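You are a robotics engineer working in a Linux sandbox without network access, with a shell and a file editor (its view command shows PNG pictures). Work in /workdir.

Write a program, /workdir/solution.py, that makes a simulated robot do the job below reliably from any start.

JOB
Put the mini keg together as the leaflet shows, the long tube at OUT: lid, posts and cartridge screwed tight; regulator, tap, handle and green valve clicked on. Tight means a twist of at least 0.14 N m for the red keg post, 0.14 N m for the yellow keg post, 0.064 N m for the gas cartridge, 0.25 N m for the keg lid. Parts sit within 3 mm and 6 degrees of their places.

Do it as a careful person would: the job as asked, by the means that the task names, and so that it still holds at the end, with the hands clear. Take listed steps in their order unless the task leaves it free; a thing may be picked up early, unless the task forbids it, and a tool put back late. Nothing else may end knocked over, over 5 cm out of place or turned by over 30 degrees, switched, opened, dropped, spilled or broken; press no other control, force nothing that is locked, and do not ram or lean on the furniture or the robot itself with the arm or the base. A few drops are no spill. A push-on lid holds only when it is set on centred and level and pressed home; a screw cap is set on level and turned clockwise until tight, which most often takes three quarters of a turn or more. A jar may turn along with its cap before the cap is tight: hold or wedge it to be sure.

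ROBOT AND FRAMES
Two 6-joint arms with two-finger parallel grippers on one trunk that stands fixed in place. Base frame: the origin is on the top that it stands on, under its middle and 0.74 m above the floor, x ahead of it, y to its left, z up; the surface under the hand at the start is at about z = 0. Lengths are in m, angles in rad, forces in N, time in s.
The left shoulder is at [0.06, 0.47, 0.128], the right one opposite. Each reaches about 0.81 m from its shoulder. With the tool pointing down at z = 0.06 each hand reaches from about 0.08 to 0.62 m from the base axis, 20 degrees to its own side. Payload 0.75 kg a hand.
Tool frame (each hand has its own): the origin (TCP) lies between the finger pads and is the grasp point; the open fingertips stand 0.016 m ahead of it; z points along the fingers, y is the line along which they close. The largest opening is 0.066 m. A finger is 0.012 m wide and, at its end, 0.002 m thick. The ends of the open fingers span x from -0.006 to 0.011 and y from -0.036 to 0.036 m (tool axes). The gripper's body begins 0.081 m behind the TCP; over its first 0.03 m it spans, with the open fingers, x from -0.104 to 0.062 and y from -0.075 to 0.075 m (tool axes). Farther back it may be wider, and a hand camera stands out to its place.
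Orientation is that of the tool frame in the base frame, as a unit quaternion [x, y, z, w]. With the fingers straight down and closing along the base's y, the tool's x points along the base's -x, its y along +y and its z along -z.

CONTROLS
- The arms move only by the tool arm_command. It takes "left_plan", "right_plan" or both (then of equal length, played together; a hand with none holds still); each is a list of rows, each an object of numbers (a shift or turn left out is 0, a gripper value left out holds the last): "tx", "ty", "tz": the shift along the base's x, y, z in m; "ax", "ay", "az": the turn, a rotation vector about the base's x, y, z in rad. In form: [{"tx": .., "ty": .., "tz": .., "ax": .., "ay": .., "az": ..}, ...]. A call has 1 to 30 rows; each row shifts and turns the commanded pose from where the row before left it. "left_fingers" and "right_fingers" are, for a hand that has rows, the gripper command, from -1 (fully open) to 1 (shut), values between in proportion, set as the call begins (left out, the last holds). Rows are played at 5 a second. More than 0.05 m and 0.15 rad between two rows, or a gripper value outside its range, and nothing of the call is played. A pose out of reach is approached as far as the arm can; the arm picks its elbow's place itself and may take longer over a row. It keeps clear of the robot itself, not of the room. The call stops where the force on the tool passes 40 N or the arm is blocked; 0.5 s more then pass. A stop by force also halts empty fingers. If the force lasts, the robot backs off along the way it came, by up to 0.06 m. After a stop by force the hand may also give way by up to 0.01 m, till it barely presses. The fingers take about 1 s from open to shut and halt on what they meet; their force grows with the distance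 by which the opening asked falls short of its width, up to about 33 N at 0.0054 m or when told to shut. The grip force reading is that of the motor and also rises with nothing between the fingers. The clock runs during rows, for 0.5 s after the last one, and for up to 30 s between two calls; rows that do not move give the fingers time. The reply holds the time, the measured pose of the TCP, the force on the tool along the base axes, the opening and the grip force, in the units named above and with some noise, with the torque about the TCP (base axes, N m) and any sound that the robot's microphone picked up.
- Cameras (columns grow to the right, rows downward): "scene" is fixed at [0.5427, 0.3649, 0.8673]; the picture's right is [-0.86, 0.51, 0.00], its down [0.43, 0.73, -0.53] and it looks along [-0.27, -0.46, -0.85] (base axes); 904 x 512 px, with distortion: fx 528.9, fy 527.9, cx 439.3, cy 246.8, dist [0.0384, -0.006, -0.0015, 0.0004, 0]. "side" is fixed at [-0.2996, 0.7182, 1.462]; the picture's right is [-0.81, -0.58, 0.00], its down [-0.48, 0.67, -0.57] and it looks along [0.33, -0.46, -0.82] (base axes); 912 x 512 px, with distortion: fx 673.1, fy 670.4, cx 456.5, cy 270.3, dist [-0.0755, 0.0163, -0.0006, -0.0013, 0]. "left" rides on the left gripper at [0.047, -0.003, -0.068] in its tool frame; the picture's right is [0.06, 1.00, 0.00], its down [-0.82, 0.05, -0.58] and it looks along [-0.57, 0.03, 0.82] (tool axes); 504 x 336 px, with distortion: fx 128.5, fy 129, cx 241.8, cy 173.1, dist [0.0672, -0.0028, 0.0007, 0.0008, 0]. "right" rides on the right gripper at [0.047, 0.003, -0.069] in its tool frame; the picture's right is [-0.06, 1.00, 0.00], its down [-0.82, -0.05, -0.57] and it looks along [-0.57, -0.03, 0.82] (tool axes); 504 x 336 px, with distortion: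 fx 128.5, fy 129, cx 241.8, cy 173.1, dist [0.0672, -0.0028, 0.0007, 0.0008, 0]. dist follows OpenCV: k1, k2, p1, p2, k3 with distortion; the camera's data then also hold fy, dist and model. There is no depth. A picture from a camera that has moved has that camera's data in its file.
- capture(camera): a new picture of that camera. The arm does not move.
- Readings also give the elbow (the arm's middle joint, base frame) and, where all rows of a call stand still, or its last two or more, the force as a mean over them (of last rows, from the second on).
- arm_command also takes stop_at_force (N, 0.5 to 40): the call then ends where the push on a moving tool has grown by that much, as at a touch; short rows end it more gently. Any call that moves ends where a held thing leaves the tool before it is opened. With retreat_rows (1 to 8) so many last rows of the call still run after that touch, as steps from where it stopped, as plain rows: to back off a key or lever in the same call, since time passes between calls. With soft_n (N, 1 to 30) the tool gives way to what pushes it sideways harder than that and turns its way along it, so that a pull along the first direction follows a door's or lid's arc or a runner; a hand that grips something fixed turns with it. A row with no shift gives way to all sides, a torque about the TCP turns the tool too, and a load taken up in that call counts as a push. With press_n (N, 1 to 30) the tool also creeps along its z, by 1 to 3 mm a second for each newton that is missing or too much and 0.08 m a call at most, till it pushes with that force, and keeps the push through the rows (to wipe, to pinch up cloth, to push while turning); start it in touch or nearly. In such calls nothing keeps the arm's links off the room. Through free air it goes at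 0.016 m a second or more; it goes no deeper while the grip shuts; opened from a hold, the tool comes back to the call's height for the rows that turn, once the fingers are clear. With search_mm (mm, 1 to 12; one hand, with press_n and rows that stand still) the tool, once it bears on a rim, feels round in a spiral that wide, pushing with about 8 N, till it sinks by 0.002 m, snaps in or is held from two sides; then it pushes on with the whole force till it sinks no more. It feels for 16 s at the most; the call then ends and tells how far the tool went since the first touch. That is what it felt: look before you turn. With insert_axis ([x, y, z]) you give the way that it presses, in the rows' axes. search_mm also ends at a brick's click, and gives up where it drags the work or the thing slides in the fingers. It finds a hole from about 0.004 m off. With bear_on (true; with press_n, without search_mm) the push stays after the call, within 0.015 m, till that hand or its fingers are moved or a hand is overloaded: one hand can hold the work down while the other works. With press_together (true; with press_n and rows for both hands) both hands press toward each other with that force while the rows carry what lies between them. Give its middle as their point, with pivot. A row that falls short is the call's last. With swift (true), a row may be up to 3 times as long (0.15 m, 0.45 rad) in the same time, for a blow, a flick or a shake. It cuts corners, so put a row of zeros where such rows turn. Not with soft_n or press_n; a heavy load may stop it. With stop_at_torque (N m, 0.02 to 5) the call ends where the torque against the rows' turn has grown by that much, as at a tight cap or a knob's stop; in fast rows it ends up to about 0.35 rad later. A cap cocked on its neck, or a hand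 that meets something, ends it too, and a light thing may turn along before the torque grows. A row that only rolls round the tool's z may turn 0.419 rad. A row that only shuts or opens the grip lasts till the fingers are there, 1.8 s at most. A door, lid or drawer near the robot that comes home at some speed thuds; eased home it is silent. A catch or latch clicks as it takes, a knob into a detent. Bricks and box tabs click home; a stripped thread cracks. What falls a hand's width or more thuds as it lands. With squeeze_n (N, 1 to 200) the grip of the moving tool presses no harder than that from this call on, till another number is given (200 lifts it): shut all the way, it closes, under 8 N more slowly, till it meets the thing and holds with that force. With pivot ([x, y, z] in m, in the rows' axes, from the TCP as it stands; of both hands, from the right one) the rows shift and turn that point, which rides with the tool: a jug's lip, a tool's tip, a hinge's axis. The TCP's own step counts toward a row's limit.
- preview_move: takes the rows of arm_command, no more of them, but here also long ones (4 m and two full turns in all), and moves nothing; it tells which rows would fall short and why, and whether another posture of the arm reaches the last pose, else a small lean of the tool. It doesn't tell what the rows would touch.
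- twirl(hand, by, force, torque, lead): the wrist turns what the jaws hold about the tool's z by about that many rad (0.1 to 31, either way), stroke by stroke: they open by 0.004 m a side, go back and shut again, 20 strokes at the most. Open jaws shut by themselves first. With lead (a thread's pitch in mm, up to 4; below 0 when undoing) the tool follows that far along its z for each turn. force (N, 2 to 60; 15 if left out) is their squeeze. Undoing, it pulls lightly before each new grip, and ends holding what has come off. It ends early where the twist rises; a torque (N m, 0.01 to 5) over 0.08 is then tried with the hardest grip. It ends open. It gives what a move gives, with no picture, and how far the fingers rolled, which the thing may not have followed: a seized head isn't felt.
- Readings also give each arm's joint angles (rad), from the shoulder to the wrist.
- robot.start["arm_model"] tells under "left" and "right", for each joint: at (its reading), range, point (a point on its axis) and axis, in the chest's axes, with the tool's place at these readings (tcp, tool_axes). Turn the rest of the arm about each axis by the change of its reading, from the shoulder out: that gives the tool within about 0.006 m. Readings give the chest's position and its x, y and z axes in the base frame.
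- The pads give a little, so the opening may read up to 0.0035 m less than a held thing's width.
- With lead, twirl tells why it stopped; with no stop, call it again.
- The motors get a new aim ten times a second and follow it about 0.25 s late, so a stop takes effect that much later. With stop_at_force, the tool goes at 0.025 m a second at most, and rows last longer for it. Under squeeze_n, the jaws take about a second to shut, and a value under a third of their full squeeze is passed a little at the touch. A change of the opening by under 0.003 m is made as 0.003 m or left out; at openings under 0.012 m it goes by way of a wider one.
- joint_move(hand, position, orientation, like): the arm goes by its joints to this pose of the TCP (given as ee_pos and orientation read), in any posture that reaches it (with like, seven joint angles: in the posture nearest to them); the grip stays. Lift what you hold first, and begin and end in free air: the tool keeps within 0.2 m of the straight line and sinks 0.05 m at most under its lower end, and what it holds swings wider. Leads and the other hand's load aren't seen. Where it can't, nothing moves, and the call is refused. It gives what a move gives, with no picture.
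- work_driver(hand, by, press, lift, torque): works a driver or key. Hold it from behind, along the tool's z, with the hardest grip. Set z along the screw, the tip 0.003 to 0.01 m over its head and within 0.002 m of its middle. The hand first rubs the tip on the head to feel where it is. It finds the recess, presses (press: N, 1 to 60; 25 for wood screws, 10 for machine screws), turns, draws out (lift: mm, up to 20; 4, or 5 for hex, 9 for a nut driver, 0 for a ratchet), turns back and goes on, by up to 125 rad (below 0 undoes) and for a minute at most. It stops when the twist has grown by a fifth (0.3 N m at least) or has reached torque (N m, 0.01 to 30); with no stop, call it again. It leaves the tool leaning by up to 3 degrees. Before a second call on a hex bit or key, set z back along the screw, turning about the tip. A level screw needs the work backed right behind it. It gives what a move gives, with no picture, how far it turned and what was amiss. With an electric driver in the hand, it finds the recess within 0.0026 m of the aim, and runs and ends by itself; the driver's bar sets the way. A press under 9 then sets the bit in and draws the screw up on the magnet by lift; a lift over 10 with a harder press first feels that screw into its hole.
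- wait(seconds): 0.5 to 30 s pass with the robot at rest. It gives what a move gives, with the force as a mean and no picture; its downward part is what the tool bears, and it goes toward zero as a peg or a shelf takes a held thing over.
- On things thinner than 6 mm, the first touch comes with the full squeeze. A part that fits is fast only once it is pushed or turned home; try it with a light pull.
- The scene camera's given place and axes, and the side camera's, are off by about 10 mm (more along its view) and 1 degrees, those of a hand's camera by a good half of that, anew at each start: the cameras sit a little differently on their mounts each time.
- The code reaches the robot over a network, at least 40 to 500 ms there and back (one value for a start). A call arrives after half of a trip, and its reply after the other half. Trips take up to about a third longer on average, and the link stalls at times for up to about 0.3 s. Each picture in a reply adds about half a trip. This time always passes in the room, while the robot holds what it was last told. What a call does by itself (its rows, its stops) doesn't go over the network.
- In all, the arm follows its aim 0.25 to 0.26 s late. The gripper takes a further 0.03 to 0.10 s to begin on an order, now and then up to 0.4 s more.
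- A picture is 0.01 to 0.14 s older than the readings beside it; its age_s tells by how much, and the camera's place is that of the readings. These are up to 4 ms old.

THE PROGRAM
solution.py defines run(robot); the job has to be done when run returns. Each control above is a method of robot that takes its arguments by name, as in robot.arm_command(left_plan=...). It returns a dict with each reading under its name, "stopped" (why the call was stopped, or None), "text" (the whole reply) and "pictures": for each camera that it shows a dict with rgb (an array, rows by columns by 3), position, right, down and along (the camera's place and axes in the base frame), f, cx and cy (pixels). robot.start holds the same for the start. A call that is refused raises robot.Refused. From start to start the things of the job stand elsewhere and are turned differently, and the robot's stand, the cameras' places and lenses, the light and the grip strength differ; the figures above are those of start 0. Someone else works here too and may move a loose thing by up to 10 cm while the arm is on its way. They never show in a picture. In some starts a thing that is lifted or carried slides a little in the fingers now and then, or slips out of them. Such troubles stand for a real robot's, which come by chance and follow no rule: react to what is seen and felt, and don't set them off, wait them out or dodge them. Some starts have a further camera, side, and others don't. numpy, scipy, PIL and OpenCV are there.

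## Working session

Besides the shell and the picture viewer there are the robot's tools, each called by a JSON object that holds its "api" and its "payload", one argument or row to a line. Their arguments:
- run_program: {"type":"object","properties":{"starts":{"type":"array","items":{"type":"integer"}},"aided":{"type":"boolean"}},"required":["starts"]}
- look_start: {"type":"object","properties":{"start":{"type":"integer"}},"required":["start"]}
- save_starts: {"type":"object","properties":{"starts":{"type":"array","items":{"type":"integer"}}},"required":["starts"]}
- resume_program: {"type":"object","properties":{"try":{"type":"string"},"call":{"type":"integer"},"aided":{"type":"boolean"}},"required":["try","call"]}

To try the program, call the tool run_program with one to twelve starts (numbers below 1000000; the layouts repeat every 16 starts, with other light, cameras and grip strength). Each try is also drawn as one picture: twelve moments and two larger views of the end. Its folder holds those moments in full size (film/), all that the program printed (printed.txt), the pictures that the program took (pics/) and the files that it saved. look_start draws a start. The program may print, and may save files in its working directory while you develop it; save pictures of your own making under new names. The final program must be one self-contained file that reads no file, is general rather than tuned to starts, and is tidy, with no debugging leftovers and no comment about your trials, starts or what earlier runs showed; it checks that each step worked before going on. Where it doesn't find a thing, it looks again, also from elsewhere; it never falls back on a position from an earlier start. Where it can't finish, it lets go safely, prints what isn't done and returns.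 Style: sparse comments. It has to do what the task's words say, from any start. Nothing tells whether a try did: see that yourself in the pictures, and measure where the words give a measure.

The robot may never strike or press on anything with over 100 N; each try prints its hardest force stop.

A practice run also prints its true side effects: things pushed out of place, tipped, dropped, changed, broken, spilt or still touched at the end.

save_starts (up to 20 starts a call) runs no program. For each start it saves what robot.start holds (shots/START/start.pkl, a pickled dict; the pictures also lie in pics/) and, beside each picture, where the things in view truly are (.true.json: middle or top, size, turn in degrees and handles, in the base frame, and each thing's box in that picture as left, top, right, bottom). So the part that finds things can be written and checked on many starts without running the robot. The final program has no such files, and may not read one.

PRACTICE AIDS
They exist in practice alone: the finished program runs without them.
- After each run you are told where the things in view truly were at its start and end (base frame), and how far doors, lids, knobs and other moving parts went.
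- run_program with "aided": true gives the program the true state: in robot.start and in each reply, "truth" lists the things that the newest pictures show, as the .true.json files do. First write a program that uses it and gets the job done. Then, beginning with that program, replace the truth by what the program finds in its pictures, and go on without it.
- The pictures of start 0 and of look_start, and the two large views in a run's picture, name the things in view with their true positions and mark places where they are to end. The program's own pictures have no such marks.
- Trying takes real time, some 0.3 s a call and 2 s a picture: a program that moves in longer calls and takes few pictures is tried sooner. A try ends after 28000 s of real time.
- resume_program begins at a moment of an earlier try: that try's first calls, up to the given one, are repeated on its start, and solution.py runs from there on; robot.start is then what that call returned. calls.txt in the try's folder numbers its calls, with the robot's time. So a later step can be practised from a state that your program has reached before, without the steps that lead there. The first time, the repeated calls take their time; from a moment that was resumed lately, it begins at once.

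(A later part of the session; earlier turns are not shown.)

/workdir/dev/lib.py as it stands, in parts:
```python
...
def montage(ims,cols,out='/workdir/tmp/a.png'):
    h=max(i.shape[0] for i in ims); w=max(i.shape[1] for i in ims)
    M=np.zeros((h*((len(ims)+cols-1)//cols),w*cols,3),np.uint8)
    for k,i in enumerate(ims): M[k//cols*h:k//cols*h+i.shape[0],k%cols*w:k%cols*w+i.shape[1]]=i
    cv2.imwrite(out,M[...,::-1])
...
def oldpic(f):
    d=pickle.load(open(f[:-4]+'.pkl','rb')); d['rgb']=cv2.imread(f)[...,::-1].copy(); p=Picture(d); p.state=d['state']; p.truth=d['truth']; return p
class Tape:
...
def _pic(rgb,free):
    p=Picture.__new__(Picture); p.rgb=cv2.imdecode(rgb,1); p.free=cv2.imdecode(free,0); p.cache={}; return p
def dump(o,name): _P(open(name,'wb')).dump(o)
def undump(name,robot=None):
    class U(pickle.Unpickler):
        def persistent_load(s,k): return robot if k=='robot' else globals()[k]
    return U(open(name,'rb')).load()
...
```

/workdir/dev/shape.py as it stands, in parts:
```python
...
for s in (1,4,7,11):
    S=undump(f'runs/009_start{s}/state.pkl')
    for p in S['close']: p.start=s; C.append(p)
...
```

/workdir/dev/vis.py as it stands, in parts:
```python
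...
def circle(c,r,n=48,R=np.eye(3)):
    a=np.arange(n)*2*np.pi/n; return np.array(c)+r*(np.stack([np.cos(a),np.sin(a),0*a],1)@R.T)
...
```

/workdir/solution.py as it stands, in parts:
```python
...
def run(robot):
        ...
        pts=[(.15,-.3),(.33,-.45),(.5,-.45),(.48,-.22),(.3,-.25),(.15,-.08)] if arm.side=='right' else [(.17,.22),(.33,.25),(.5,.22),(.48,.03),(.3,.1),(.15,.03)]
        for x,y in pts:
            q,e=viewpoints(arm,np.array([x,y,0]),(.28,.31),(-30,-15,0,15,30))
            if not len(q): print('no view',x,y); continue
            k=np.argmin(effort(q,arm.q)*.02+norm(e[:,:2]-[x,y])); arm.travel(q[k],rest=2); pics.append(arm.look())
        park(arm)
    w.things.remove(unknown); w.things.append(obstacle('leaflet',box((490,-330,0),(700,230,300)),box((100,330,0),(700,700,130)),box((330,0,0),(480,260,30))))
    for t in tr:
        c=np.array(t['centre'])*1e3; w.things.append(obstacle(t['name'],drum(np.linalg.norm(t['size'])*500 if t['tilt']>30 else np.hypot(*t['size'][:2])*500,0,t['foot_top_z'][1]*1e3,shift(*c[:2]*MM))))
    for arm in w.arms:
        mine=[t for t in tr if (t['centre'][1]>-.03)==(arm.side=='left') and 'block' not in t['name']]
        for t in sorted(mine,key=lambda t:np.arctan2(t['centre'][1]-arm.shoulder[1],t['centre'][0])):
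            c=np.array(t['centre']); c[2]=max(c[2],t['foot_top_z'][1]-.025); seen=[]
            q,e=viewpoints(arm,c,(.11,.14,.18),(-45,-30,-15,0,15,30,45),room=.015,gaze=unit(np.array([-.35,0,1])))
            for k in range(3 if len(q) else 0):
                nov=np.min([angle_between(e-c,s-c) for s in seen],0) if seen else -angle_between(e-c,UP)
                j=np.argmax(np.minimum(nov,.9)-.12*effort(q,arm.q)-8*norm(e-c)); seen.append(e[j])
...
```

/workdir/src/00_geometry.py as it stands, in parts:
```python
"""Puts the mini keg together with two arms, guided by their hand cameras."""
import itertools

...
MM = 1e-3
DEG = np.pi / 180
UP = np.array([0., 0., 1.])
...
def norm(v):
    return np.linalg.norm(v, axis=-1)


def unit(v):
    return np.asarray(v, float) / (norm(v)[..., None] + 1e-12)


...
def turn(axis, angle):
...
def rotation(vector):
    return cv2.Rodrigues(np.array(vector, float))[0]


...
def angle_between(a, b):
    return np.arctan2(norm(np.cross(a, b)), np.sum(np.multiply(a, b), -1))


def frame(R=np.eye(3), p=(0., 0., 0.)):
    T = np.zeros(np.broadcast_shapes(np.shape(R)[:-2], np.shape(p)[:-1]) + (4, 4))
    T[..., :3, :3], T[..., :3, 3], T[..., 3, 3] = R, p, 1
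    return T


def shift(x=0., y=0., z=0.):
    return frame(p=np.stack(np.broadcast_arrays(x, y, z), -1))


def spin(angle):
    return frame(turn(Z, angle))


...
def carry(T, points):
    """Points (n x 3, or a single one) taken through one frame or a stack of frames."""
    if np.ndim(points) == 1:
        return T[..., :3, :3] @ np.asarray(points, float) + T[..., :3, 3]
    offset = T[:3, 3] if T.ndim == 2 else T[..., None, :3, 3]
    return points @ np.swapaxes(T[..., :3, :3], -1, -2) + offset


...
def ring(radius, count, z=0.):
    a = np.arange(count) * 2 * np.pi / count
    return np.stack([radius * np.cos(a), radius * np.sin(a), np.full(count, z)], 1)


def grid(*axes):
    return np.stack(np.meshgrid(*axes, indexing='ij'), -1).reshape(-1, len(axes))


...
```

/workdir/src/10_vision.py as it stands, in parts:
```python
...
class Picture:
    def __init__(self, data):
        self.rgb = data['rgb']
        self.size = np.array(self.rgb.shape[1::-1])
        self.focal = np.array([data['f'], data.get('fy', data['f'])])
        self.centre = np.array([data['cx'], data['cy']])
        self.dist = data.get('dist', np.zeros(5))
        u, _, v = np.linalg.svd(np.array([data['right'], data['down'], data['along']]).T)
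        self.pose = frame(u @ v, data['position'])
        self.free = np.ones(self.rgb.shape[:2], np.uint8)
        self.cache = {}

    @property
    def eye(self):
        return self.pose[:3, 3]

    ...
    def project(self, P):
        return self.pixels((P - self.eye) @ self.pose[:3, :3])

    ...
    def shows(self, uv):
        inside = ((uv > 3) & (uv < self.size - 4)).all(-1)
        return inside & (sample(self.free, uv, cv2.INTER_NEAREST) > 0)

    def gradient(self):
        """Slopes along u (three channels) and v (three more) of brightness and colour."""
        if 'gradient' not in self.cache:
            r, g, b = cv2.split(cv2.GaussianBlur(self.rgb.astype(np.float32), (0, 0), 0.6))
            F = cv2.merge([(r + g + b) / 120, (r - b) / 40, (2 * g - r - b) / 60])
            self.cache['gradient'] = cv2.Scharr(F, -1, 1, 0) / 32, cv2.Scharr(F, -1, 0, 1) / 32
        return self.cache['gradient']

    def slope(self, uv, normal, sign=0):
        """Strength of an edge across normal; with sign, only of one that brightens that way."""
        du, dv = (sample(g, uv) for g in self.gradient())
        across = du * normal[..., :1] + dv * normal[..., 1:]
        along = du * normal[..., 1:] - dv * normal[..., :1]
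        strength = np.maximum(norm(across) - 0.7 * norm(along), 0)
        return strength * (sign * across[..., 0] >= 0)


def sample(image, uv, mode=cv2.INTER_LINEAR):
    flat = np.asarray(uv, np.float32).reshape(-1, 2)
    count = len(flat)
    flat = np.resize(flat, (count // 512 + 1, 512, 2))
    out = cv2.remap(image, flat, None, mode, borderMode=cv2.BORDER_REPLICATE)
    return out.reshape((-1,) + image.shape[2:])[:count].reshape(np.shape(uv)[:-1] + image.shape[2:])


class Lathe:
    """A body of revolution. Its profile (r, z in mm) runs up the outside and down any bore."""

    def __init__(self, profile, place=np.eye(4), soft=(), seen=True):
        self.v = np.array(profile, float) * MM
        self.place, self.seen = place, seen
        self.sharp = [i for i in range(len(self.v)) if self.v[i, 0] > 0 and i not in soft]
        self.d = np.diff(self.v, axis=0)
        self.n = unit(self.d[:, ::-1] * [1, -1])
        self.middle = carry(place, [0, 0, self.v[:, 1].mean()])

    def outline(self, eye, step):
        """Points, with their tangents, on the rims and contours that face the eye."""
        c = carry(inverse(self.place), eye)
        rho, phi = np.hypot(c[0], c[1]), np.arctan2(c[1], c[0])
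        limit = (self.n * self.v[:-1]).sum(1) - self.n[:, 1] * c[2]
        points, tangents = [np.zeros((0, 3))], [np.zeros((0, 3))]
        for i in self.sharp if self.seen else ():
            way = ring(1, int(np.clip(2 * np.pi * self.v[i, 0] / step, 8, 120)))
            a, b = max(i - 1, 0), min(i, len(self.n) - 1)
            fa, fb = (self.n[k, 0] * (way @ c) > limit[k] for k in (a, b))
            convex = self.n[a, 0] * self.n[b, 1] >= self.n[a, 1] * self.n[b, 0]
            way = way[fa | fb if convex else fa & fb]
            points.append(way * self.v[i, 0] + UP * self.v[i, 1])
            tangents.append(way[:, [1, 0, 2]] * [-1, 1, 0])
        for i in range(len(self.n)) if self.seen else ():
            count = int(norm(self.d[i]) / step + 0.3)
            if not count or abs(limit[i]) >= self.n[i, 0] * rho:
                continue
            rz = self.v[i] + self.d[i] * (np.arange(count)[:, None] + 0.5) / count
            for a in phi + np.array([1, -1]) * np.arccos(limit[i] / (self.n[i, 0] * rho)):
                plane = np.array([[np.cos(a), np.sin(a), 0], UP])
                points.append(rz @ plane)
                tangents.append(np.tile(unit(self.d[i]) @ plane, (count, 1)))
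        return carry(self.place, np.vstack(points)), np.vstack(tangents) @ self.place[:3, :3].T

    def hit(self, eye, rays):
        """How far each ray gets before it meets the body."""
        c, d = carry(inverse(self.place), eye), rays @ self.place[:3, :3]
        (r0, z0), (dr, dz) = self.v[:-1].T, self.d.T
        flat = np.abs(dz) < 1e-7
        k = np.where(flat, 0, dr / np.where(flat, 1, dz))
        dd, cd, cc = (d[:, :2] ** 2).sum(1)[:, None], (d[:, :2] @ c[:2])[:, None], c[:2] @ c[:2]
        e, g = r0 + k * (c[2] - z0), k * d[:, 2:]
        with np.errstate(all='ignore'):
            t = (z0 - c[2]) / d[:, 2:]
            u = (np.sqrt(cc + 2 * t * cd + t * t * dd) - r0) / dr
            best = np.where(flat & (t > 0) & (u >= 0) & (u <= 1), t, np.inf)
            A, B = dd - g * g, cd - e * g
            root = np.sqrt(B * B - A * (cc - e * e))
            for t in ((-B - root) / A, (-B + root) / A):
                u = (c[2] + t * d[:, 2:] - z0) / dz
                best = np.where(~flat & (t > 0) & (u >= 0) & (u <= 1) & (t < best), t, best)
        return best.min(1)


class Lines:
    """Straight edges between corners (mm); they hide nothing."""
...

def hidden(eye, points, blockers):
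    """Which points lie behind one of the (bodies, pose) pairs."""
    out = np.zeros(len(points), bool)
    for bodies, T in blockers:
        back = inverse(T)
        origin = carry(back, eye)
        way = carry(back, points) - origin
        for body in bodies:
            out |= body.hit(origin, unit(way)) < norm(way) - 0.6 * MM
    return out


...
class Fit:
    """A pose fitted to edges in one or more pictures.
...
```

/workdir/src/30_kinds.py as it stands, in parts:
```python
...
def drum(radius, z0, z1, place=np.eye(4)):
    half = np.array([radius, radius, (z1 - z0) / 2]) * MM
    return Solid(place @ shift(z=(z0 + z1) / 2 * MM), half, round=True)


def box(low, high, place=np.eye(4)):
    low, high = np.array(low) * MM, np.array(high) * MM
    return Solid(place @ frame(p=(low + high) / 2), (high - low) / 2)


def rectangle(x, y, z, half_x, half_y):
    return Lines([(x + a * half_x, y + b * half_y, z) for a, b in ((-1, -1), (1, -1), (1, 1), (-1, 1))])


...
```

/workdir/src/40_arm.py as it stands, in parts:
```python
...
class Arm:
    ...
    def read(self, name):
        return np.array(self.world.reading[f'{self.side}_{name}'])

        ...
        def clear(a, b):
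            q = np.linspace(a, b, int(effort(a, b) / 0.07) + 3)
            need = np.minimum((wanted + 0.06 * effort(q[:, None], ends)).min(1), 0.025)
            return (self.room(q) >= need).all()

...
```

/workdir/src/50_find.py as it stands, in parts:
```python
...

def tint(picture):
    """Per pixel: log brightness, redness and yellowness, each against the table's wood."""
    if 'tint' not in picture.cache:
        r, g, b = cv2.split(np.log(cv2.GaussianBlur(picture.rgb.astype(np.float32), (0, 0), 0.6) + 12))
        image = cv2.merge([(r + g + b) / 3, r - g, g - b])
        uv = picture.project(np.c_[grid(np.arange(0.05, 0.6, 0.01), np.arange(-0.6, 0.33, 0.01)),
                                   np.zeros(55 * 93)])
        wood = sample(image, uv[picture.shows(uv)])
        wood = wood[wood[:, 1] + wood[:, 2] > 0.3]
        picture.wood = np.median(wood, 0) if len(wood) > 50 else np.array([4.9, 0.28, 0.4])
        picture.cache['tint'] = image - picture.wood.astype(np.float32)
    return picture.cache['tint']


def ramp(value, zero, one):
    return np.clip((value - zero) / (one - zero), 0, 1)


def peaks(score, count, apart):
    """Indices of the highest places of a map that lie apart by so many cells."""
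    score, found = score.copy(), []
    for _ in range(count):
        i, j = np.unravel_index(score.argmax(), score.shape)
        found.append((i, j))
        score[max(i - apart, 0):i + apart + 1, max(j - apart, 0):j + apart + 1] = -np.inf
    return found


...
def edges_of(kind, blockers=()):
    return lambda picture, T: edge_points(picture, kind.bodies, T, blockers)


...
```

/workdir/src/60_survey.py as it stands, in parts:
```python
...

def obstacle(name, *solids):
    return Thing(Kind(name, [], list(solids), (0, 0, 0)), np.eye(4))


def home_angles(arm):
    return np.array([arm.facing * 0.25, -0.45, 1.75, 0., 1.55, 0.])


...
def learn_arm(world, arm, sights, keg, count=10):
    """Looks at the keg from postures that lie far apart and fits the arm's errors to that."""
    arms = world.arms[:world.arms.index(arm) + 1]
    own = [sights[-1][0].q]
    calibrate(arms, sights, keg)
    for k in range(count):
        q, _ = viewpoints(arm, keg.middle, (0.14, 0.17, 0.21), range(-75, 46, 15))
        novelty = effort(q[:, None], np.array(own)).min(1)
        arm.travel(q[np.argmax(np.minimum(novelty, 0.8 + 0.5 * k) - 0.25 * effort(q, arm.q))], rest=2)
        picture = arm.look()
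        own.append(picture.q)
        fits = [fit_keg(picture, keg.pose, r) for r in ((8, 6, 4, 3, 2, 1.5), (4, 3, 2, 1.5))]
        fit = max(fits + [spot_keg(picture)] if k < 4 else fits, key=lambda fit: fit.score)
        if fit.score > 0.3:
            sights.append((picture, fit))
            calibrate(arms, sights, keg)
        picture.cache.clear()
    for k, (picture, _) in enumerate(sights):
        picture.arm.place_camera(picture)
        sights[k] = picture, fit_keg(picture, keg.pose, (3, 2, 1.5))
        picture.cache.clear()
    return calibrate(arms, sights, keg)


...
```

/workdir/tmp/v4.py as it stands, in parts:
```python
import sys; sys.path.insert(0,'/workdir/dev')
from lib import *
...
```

View /workdir/tmp/a.png

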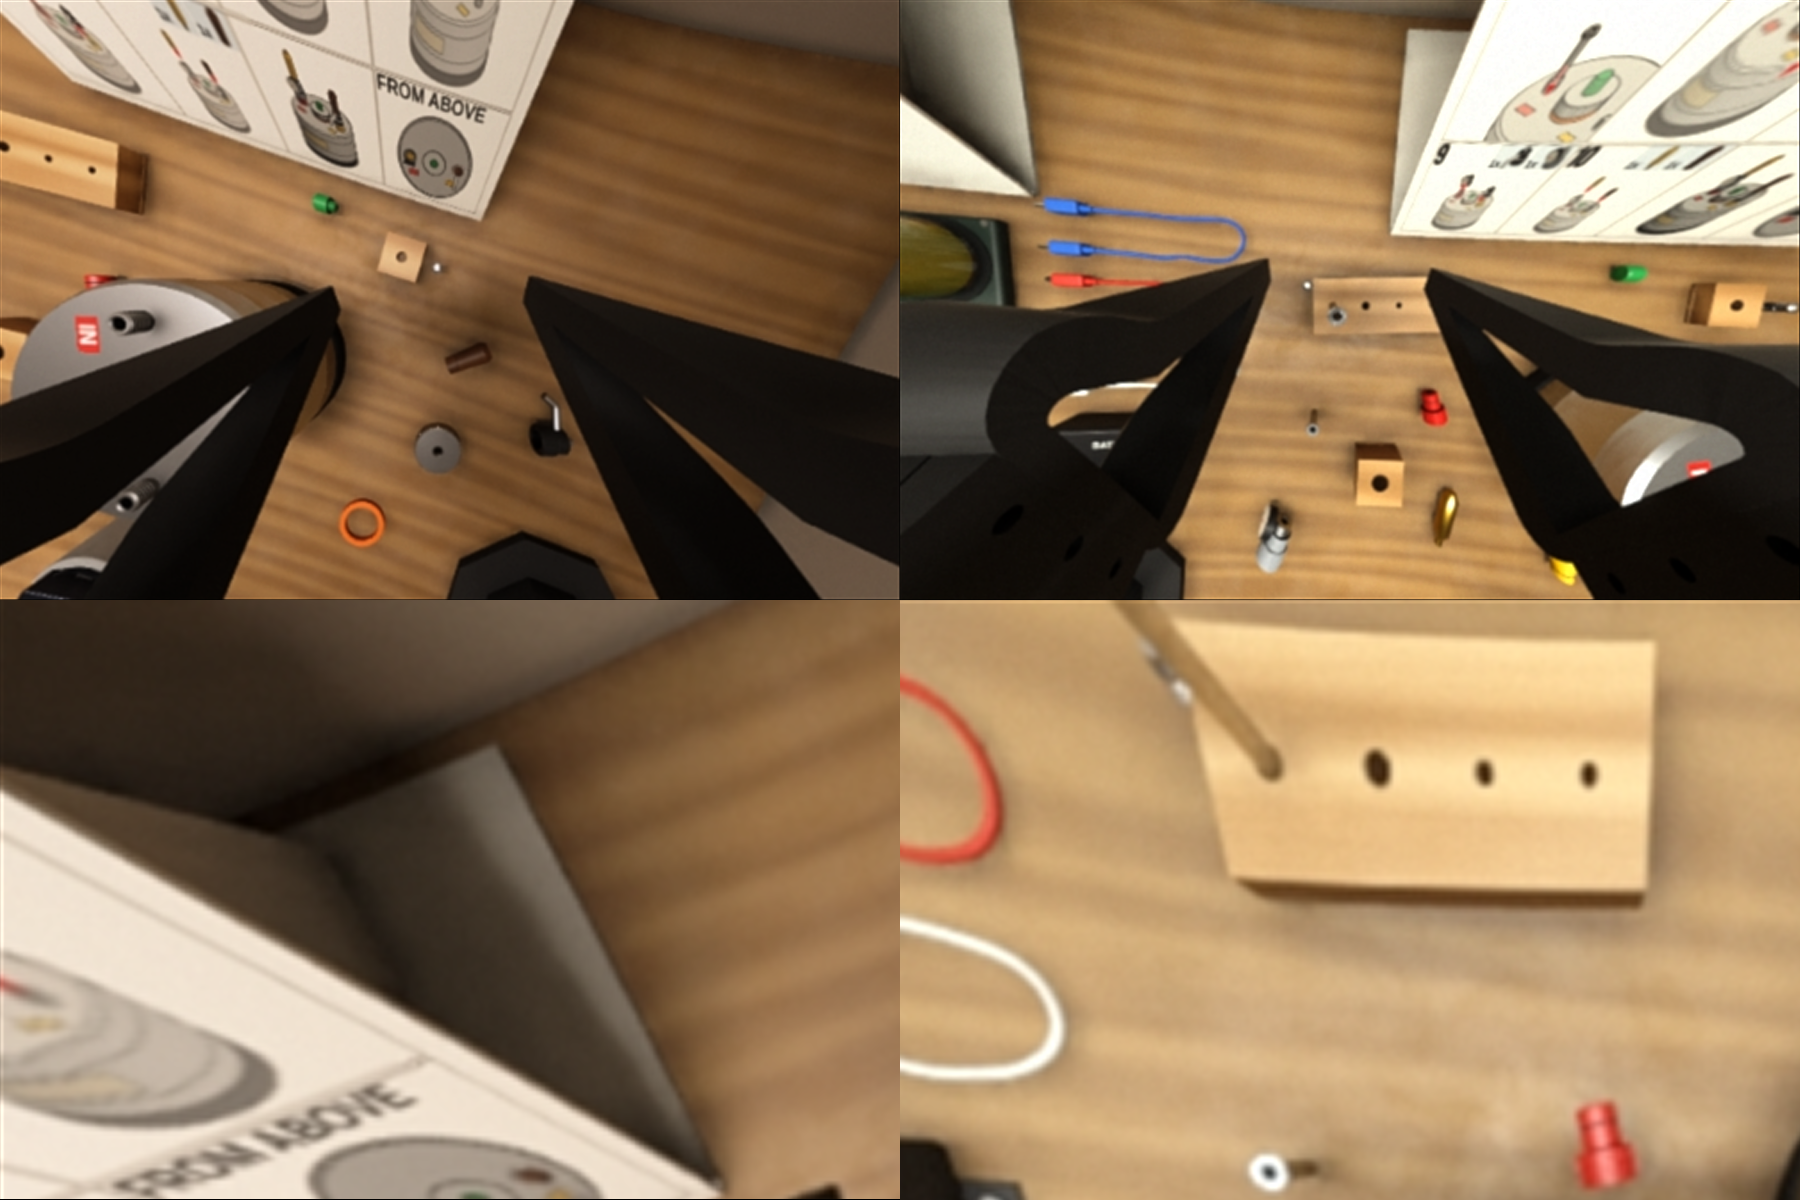

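```bash
cd /workdir; python3 - <<'E'
import re
s=open('src/10_vision.py').read()
s=s.replace('''    def __init__(self, profile, place=np.eye(4), soft=(), seen=True):
        self.v = np.array(profile, float) * MM
        self.place, self.seen = place, seen
''','''    def __init__(self, profile, colour=None, place=np.eye(4), soft=()):
        self.v = np.array(profile, float) * MM
        self.place, self.colour = place, colour
''')
s=s.replace("for i in self.sharp if self.seen else ():","for i in self.sharp:").replace("for i in range(len(self.n)) if self.seen else ():","for i in range(len(self.n)):")
s=s.replace('''    def hit(self, eye, rays):
        """How far each''','''    def surface(self, step):
        """Evenly spread points of the outer faces, with their normals."""
        points, normals = [], []
        for v, d, n in zip(self.v, self.d, self.n):
            count = int(norm(d) / step) + 1 if n[0] > -0.1 else 0
            for r, z in v + d * (np.arange(count)[:, None] + 0.5) / max(count, 1):
                way = ring(1, int(2 * np.pi * r * norm(d) / count / step ** 2) + 2)
                points.append(way * r + UP * z)
                normals.append(way * n[0] + UP * n[1])
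        return carry(self.place, np.vstack(points)), np.vstack(normals) @ self.place[:3, :3].T

    def corners(self, count=12):
        return carry(self.place, np.vstack([ring(r, count, z) for r, z in self.v if r > 0]))

    def hit(self, eye, rays):
        """How far each''',1)
s=s.replace('''        self.free = np.ones(self.rgb.shape[:2], np.uint8)
        self.cache = {}
''','''        self.free = np.ones(self.rgb.shape[:2], np.uint8)
''')
a=s.index("    def gradient(self):"); b=s.index("    def slope(")
s=s[:a]+'''    @functools.lru_cache(8)
    def gradient(self):
        """Slopes of brightness and colour, along u and along v."""
        r, g, b = cv2.split(cv2.GaussianBlur(self.rgb.astype(np.float32), (0, 0), 0.6))
        F = cv2.merge([(r + g + b) / 120, (r - b) / 40, (2 * g - r - b) / 60])
        return cv2.Scharr(F, -1, 1, 0) / 32, cv2.Scharr(F, -1, 0, 1) / 32

    @functools.lru_cache(12)
    def tint(self):
        """Per pixel: log brightness, redness and yellowness, each against the table's wood."""
        r, g, b = cv2.split(np.log(cv2.GaussianBlur(self.rgb.astype(np.float32), (0, 0), 0.5) + 12))
        image = cv2.merge([(r + g + b) / 3, r - g, g - b])
        uv = self.project(grid(np.arange(0.05, 0.6, 0.01), np.arange(-0.6, 0.33, 0.01), [0]))
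        wood = sample(image, uv[self.shows(uv)])
        wood = wood[wood[:, 1] + wood[:, 2] > 0.3]
        return image - np.float32(np.median(wood, 0) if len(wood) > 50 else [4.9, 0.28, 0.4])

'''+s[b:]
s=s.replace('''def hidden(eye''','''class Block:
    """A box that stands on z = 0 (sizes in mm); the edges of its top are what shows."""

    def __init__(self, x, y, z):
        self.low, self.high = np.array([-x / 2, -y / 2, 0]) * MM, np.array([x / 2, y / 2, z]) * MM
        top = rectangle(0, 0, z, x / 2, y / 2)
        self.middle, self.outline = top.middle, top.outline

    def hit(self, eye, rays):
        with np.errstate(all='ignore'):
            a, b = (self.low - eye) / rays, (self.high - eye) / rays
        near, far = np.minimum(a, b).max(1), np.maximum(a, b).min(1)
        return np.where((near < far) & (near > 0), near, np.inf)


def rectangle(x, y, z, half_x, half_y):
    return Lines([(x + a * half_x, y + b * half_y, z) for a, b in ((-1, -1), (1, -1), (1, 1), (-1, 1))])


def hidden(eye''',1)
open('src/10_vision.py','w').write(s)
s=open('src/00_geometry.py').read()
s=s.replace("import itertools","import functools")
s+='''

def ramp(value, zero, one):
    return np.clip((value - zero) / (one - zero), 0, 1)


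def bend(a, b):
    """The least rotation that takes direction a to direction b."""
    return rotation(unit(np.cross(a, b)) * angle_between(a, b))
'''
open('src/00_geometry.py','w').write(s)
s=open('src/50_find.py').read()
a=s.index("def tint("); b=s.index("def peaks(")
s=(s[:a]+s[b:]).replace("tint(picture)","picture.tint()")
open('src/50_find.py','w').write(s)
s=open('src/60_survey.py').read()
s=s.replace("        picture.cache.clear()\n","")
open('src/60_survey.py','w').write(s)

s=open('src/30_kinds.py').read()
a=s.index("def rectangle(")
s=s[:a]+'''def rod(start, end, radius, colour, soft=()):
    length = norm(np.subtract(end, start))
    return Lathe([(0, 0), (radius, 0), (radius, length), (0, length)], colour,
                 frame(bend(UP, np.subtract(end, start)), np.array(start) * MM), soft)


def filling(body):
    """Cylinders that fill the outside of a turned body."""
    return [drum(max(a[0], b[0]), a[1], b[1], body.place)
            for a, b in zip(body.v / MM, body.v[1:] / MM) if b[1] > a[1]]


class Kind:
    """The shape of a thing: bodies give its edges, solids its bulk."""

    def __init__(self, name, bodies, solids, middle=(0, 0, 0), rests=(np.eye(4),)):
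        self.name, self.bodies, self.solids, self.rests = name, bodies, solids, rests
        self.middle = np.array(middle) * MM


class Part(Kind):
    """A part, upright on z = 0 as it is to sit. lies: the (tilt, roll) pairs, in degrees, in
    which it rests; grips: (height, width) of the places at which it may be held, in mm."""

    def __init__(self, name, bodies, lies, grips):
        self.skin = np.vstack([body.corners() for body in bodies])
        self.height = self.skin[:, 2].max()
        self.grips = np.array(grips) * MM
        turns = [turn(Y, tilt * DEG) @ turn(Z, roll * DEG) for tilt, roll in lies]
        axis_middle = UP * self.height / 2
        rests = [frame(R, -(R @ axis_middle) * [1, 1, 0] - UP * (self.skin @ R[2]).min()) for R in turns]
        super().__init__(name, bodies, sum(map(filling, bodies), []), axis_middle / MM, rests)
        step = np.sqrt(self.height * np.ptp(self.skin[:, 0])) / 5
        self.coats = [(body.colour, *body.surface(step)) for body in bodies]
        self.round = all(np.array_equal(body.place, np.eye(4)) for body in bodies)


class Thing:
    def __init__(self, kind, pose):
        self.kind, self.pose = kind, pose

    @property
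    def middle(self):
        return carry(self.pose, self.kind.middle)

    def distance(self, points):
        return np.min([s.distance(points, self.pose) for s in self.kind.solids], axis=0)


def obstacle(name, *solids):
    return Thing(Kind(name, [], solids), np.eye(4))


def tube(name, length):
    profile = [(0, 0), (3.8, 0), (3.8, length - 2), (7, length - 2), (7, length), (3, length), (3, 5)]
    shaft, flange = Lathe(profile[:3], 'mirror', soft=(2,)), Lathe(profile[2:], 'steel', soft=(0, 4))
    return Part(name, [shaft, flange], [(0, 0), (90 - 183 / length, 0)], [(length - 1, 14)])


def post(name, colour):
    profile = [(0, 13), (8.2, 13), (8.2, 0), (12.9, 0), (12.9, 14.2), (8.7, 14.2), (8.7, 32.8), (3, 32.8),
               (3, 20)]
    return Part(name, [Lathe(profile, colour, soft=(1, 8))], [(0, 0), (90, 0), (180, 0)],
                [(8, 26), (24, 17.4)])


def coupler(colour):
    return Lathe([(0, 17), (9.4, 17), (9.4, 0), (15, 0), (15, 17.5), (12.5, 17.5), (12.5, 31), (0, 31)],
                 colour, soft=(1,))


def block(name, x, y, z, holes):
    rims = [Lines(ring(r, 8, z) + [along, 0, 0]) for along, r in holes]
    kind = Kind(name, [Block(x, y, z), *rims], [box((-x / 2, -y / 2, 0), (x / 2, y / 2, z))], (0, 0, z))
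    kind.holes = [shift(along * MM, 0, 4 * MM) for along, _ in holes]
    return kind


DECK, PORT_X, PORT_TOP, NECK_TOP = 114., 59., 124., 126.
LABEL = np.array([47.6, -34., DECK])
PORT = [(7, DECK), (7, PORT_TOP), (4.6, PORT_TOP), (4.6, 90)]
KEG = Kind('keg', [
    Lathe([(0, 0), (88, 0), (88, 15), (84.7, 15), (84.7, 108), (82, DECK), (18.7, DECK),
           (18.7, NECK_TOP), (16.6, NECK_TOP), (16.6, 60)], soft=(3, 6, 9)),
    *(Lathe(PORT, place=shift(side * PORT_X * MM), soft=(0, 3)) for side in (-1, 1)),
    rectangle(*LABEL * [-1, 1, 1], 12, 6.5), rectangle(*LABEL, 12, 6.5)],
    [drum(88, 0, 16), drum(85, 0, DECK), drum(19, 0, NECK_TOP),
     *(drum(7, 0, PORT_TOP, shift(side * PORT_X * MM)) for side in (-1, 1))], (0, 0, DECK))

LEAN = frame(turn(Y, 30 * DEG))
LEAFLET = Kind('leaflet', [Lines(carry(LEAN, np.array(
    [(0, -210, 310), (0, -210, 0), (0, 210, 0), (0, 210, 310)])), closed=False)],
    [box((0, -212, 0), (120, 212, 315), LEAN)])

GASKET = Part('gasket', [Lathe([(20.2, 0), (27, 0), (27, 6), (20.2, 6), (20.2, 0)], 'orange', soft=(4,))],
              [(0, 0)], [(3, 54)])
LID = Part('lid', [Lathe([(19.5, 0), (26.8, 0), (26.8, 14)], 'mirror', soft=(2,)),
                   Lathe([(26.8, 14), (26.8, 14.01), (5, 14), (5, 8)], 'steel', soft=(0, 3))],
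           [(0, 0)], [(7, 54)])
VALVE = Part('green valve', [Lathe([(0, 0), (4.6, 0), (4.6, 6), (8.7, 6), (8.7, 20.8), (7.5, 22), (0, 22)],
                                   'green', soft=(5,))], [(0, 0), (90, 0), (180, 0)], [(14, 17.4)])
SHORT_TUBE, LONG_TUBE = tube('short tube', 36), tube('long tube', 106)
POPPET = Part('poppet', [Lathe([(0, 0), (2.7, 0), (2.7, 6), (5, 6), (5, 19), (3, 22), (3, 25), (0, 25)],
                               'steel', soft=(2, 5))], [(0, 0), (90, 0)], [(15, 10)])
RED_POST, YELLOW_POST = post('red post', 'red'), post('yellow post', 'yellow')
REGULATOR = Part('regulator', [
    coupler('grey'), Lathe([(9.6, 31), (9.6, 40), (4.8, 40), (4.8, 32), (0, 32)], 'steel', soft=(3,)),
    rod((0, -12, 34), (0, -22, 34), 13.2, 'black')], [(0, 0), (99, 6), (99, 174)], [(10, 30)])
TAP = Part('tap', [
    coupler('black'), rod((0, 0, 31), (0, 0, 41), 2.8, 'steel', (1,)),
    rod((0, -12, 24), (0, -35.5, 24), 2.7, 'steel', (1, 2)), rod((0, -35.5, 24), (0, -47, 11.5), 2.7, 'steel', (1,))],
    [(0, 0), (98, -14), (98, 194)], [(10, 30)])
HANDLE = Part('handle', [Lathe([(0, 9), (4, 9), (4, 0), (9.6, 0), (9.6, 10), (12, 44), (9, 50), (0, 50)],
                               'brown', soft=(1,))], [(0, 0), (87, 0)], [(30, 22)])
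CARTRIDGE = Part('cartridge', [Lathe([(0, 0), (4, 0), (4, 8), (8.9, 18.3), (8.9, 56), (4.8, 64), (0, 64)],
                                     'gold', soft=(2, 3, 4))], [(0, 0), (90, 0)], [(42, 18)])
BLOCKS = [block('tube block', 150, 60, 22, [(-54, 4.5), (-18, 4.5), (18, 3.2), (54, 3.2)]),
          block('cartridge block', 50, 50, 30, [(0, 9.5)]), block('valve block', 44, 44, 16, [(0, 5)])]
TUBE_BLOCK, CARTRIDGE_BLOCK, VALVE_BLOCK = BLOCKS
'''
open('src/30_kinds.py','w').write(s)
s=open('src/60_survey.py').read()
a=s.index("def obstacle("); b=s.index("def home_angles")
open('src/60_survey.py','w').write(s[:a]+s[b:])
s=open('dev/lib.py').read()
s=s.replace("; p.cache={}; return p","; return p")
s+='''
NAMES={'lid gasket':GASKET,'keg lid':LID,'relief valve':VALVE,'short dip tube':SHORT_TUBE,'long dip tube':LONG_TUBE,'poppet valve':POPPET,'red keg post':RED_POST,'yellow keg post':YELLOW_POST,'gas regulator':REGULATOR,'tap coupler':TAP,'tap handle':HANDLE,'gas cartridge':CARTRIDGE,'tube block':TUBE_BLOCK,'cartridge block':CARTRIDGE_BLOCK,'valve block':VALVE_BLOCK}
'''
open('dev/lib.py','w').write(s)
E
cat > tmp/c1.py <<'E'
import sys; sys.path.insert(0,'/workdir/dev')
from lib import *
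data={}
for k in NAMES.values():
    if isinstance(k,Part): print(k.name,[len(c[1]) for c in k.coats],[ (carry(r,k.middle)*1e3).round(1)[2] for r in k.rests])
for s in (1,4,7,11):
    S=undump(f'runs/009_start{s}/state.pkl'); groups={}
    for p in S['close']: groups.setdefault(tuple(p.subject['centre']),[]).append(p)
    for c,pics in groups.items():
        t=pics[0].subject; K=NAMES[t['name']]; best=None
        for rest in ([r for r in K.rests if abs(r[2,2])<.5] if t['tilt']>30 else K.rests[:1]):
            for yaw in np.arange(0,360,20)*DEG if t['tilt']>30 else [0]:
                T=shift(c[0],c[1],t['foot_top_z'][0] if t['tilt']<30 else 0)@spin(yaw)@rest
                if K in(TAP,REGULATOR): T[:2,3]-=T[:2,1]*(-.0175 if K is TAP else -.0035)
                f=Fit(pics,edges_of(K),T,K.middle,np.repeat([.003,.1 if t['tilt']>30 else .002],3),(5,4,3,2),slack=(.3*MM,.002))
                if best is None or f.score>best.score: best=f
        T=best.pose
        for p in pics+S['pics']:
            for col,P,N in K.coats:
                P,N=carry(T,P),N@T[:3,:3].T; uv=p.project(P)
                keep=((unit(p.eye-P)*N).sum(1)>.4)&p.shows(uv)&~hidden(p.eye,P,[(KEG.bodies,S['keg'].pose),(K.bodies,T)])&(norm(p.eye-P)<.35)
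                data.setdefault(col if col!='steel' else col+K.name[:3],[]).append(sample(p.tint(),uv[keep]))
    for p in S['pics']:
        P=grid(np.arange(.12,.45,.01),np.arange(-.45,.3,.01),[0]); uv=p.project(P)
        keep=p.shows(uv)&~hidden(p.eye,P,[(KEG.bodies,S['keg'].pose)])&(norm(p.eye-P)<.35)
        data.setdefault('wood',[]).append(sample(p.tint(),uv[keep]))
ims=[]
for k,v in data.items():
    v=np.vstack(v); im=np.zeros((200,400,3),np.uint8)+255
    im[100]=200; im[:,100]=200; im[:,300]=200
    for L,R,Yy in v[::max(1,len(v)//2500)]:
        cv2.circle(im,(int(100+R*80),int(100-Yy*80)),0,(0,0,0),-1); cv2.circle(im,(int(np.clip(300+(R+Yy)*80,200,399)),int(100-L*60)),0,(0,0,160),-1)
    cv2.putText(im,k,(3,14),0,.5,(200,0,0),1); im[0]=0; im[:,0]=0; ims.append(im)
    print(k,np.percentile(v,[10,50,90],axis=0).T.round(2).tolist())
montage(ims,4)
E
python3 tmp/c1.py
```

```text
gasket [244] [np.float64(3.0)]
lid [123, 81] [np.float64(7.0)]
green valve [117] [np.float64(11.0), np.float64(8.7), np.float64(11.0)]
short tube [60, 21] [np.float64(18.0), np.float64(5.6)]
long tube [58, 10] [np.float64(53.0), np.float64(5.5)]
poppet [98] [np.float64(12.5), np.float64(5.0)]
red post [113] [np.float64(16.4), np.float64(12.9), np.float64(16.4)]
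yellow post [113] [np.float64(16.4), np.float64(12.9), np.float64(16.4)]
regulator [89, 20, 44] [np.float64(23.6), np.float64(16.9), np.float64(16.9)]
tap [101, 10, 20, 13] [np.float64(20.5), np.float64(14.0), np.float64(14.0)]
handle [100] [np.float64(25.0), np.float64(11.0)]
cartridge [93] [np.float64(32.0), np.float64(8.9)]
black [[-1.45, -0.95, -0.33], [-0.18, -0.11, 0.01], [-0.3, -0.22, -0.05]]
steeltap [[-0.49, -0.13, 0.19], [-0.18, -0.07, 0.0], [-0.29, -0.15, -0.0]]
orange [[-0.54, -0.07, 0.18], [0.08, 0.3, 0.46], [0.03, 0.28, 0.56]]
mirror [[-0.82, -0.41, -0.13], [-0.02, 0.05, 0.1], [-0.06, 0.07, 0.14]]
steellid [[-0.19, 0.33, 0.72], [-0.26, -0.18, -0.13], [-0.35, -0.28, -0.22]]
green [[-0.98, -0.39, -0.01], [-0.96, -0.69, -0.3], [0.07, 0.21, 0.38]]
yellow [[-0.78, -0.03, 0.38], [-0.2, -0.02, 0.18], [0.2, 0.71, 1.28]]
brown [[-1.08, -0.47, -0.06], [0.01, 0.13, 0.22], [-0.12, 0.04, 0.14]]
grey [[-0.54, 0.07, 0.33], [-0.21, -0.19, -0.13], [-0.33, -0.29, -0.23]]
steelreg [[-1.13, -0.24, 0.4], [-0.2, -0.16, 0.02], [-0.32, -0.24, 0.02]]
steelpop [[-0.57, -0.08, 0.34], [-0.17, -0.06, 0.04], [-0.27, -0.12, 0.03]]
red [[-1.02, -0.44, -0.05], [0.41, 0.78, 1.03], [-0.23, -0.1, 0.04]]
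gold [[-0.85, -0.49, 0.22], [-0.11, 0.1, 0.25], [0.01, 0.52, 0.94]]
steellon [[-0.19, 0.13, 0.56], [-0.2, -0.15, -0.06], [-0.33, -0.25, -0.12]]
steelsho [[-0.26, 0.15, 0.6], [-0.2, -0.15, -0.03], [-0.32, -0.24, -0.09]]
wood [[-0.21, 0.02, 0.19], [-0.05, -0.01, 0.02], [-0.09, -0.04, 0.01]]
```

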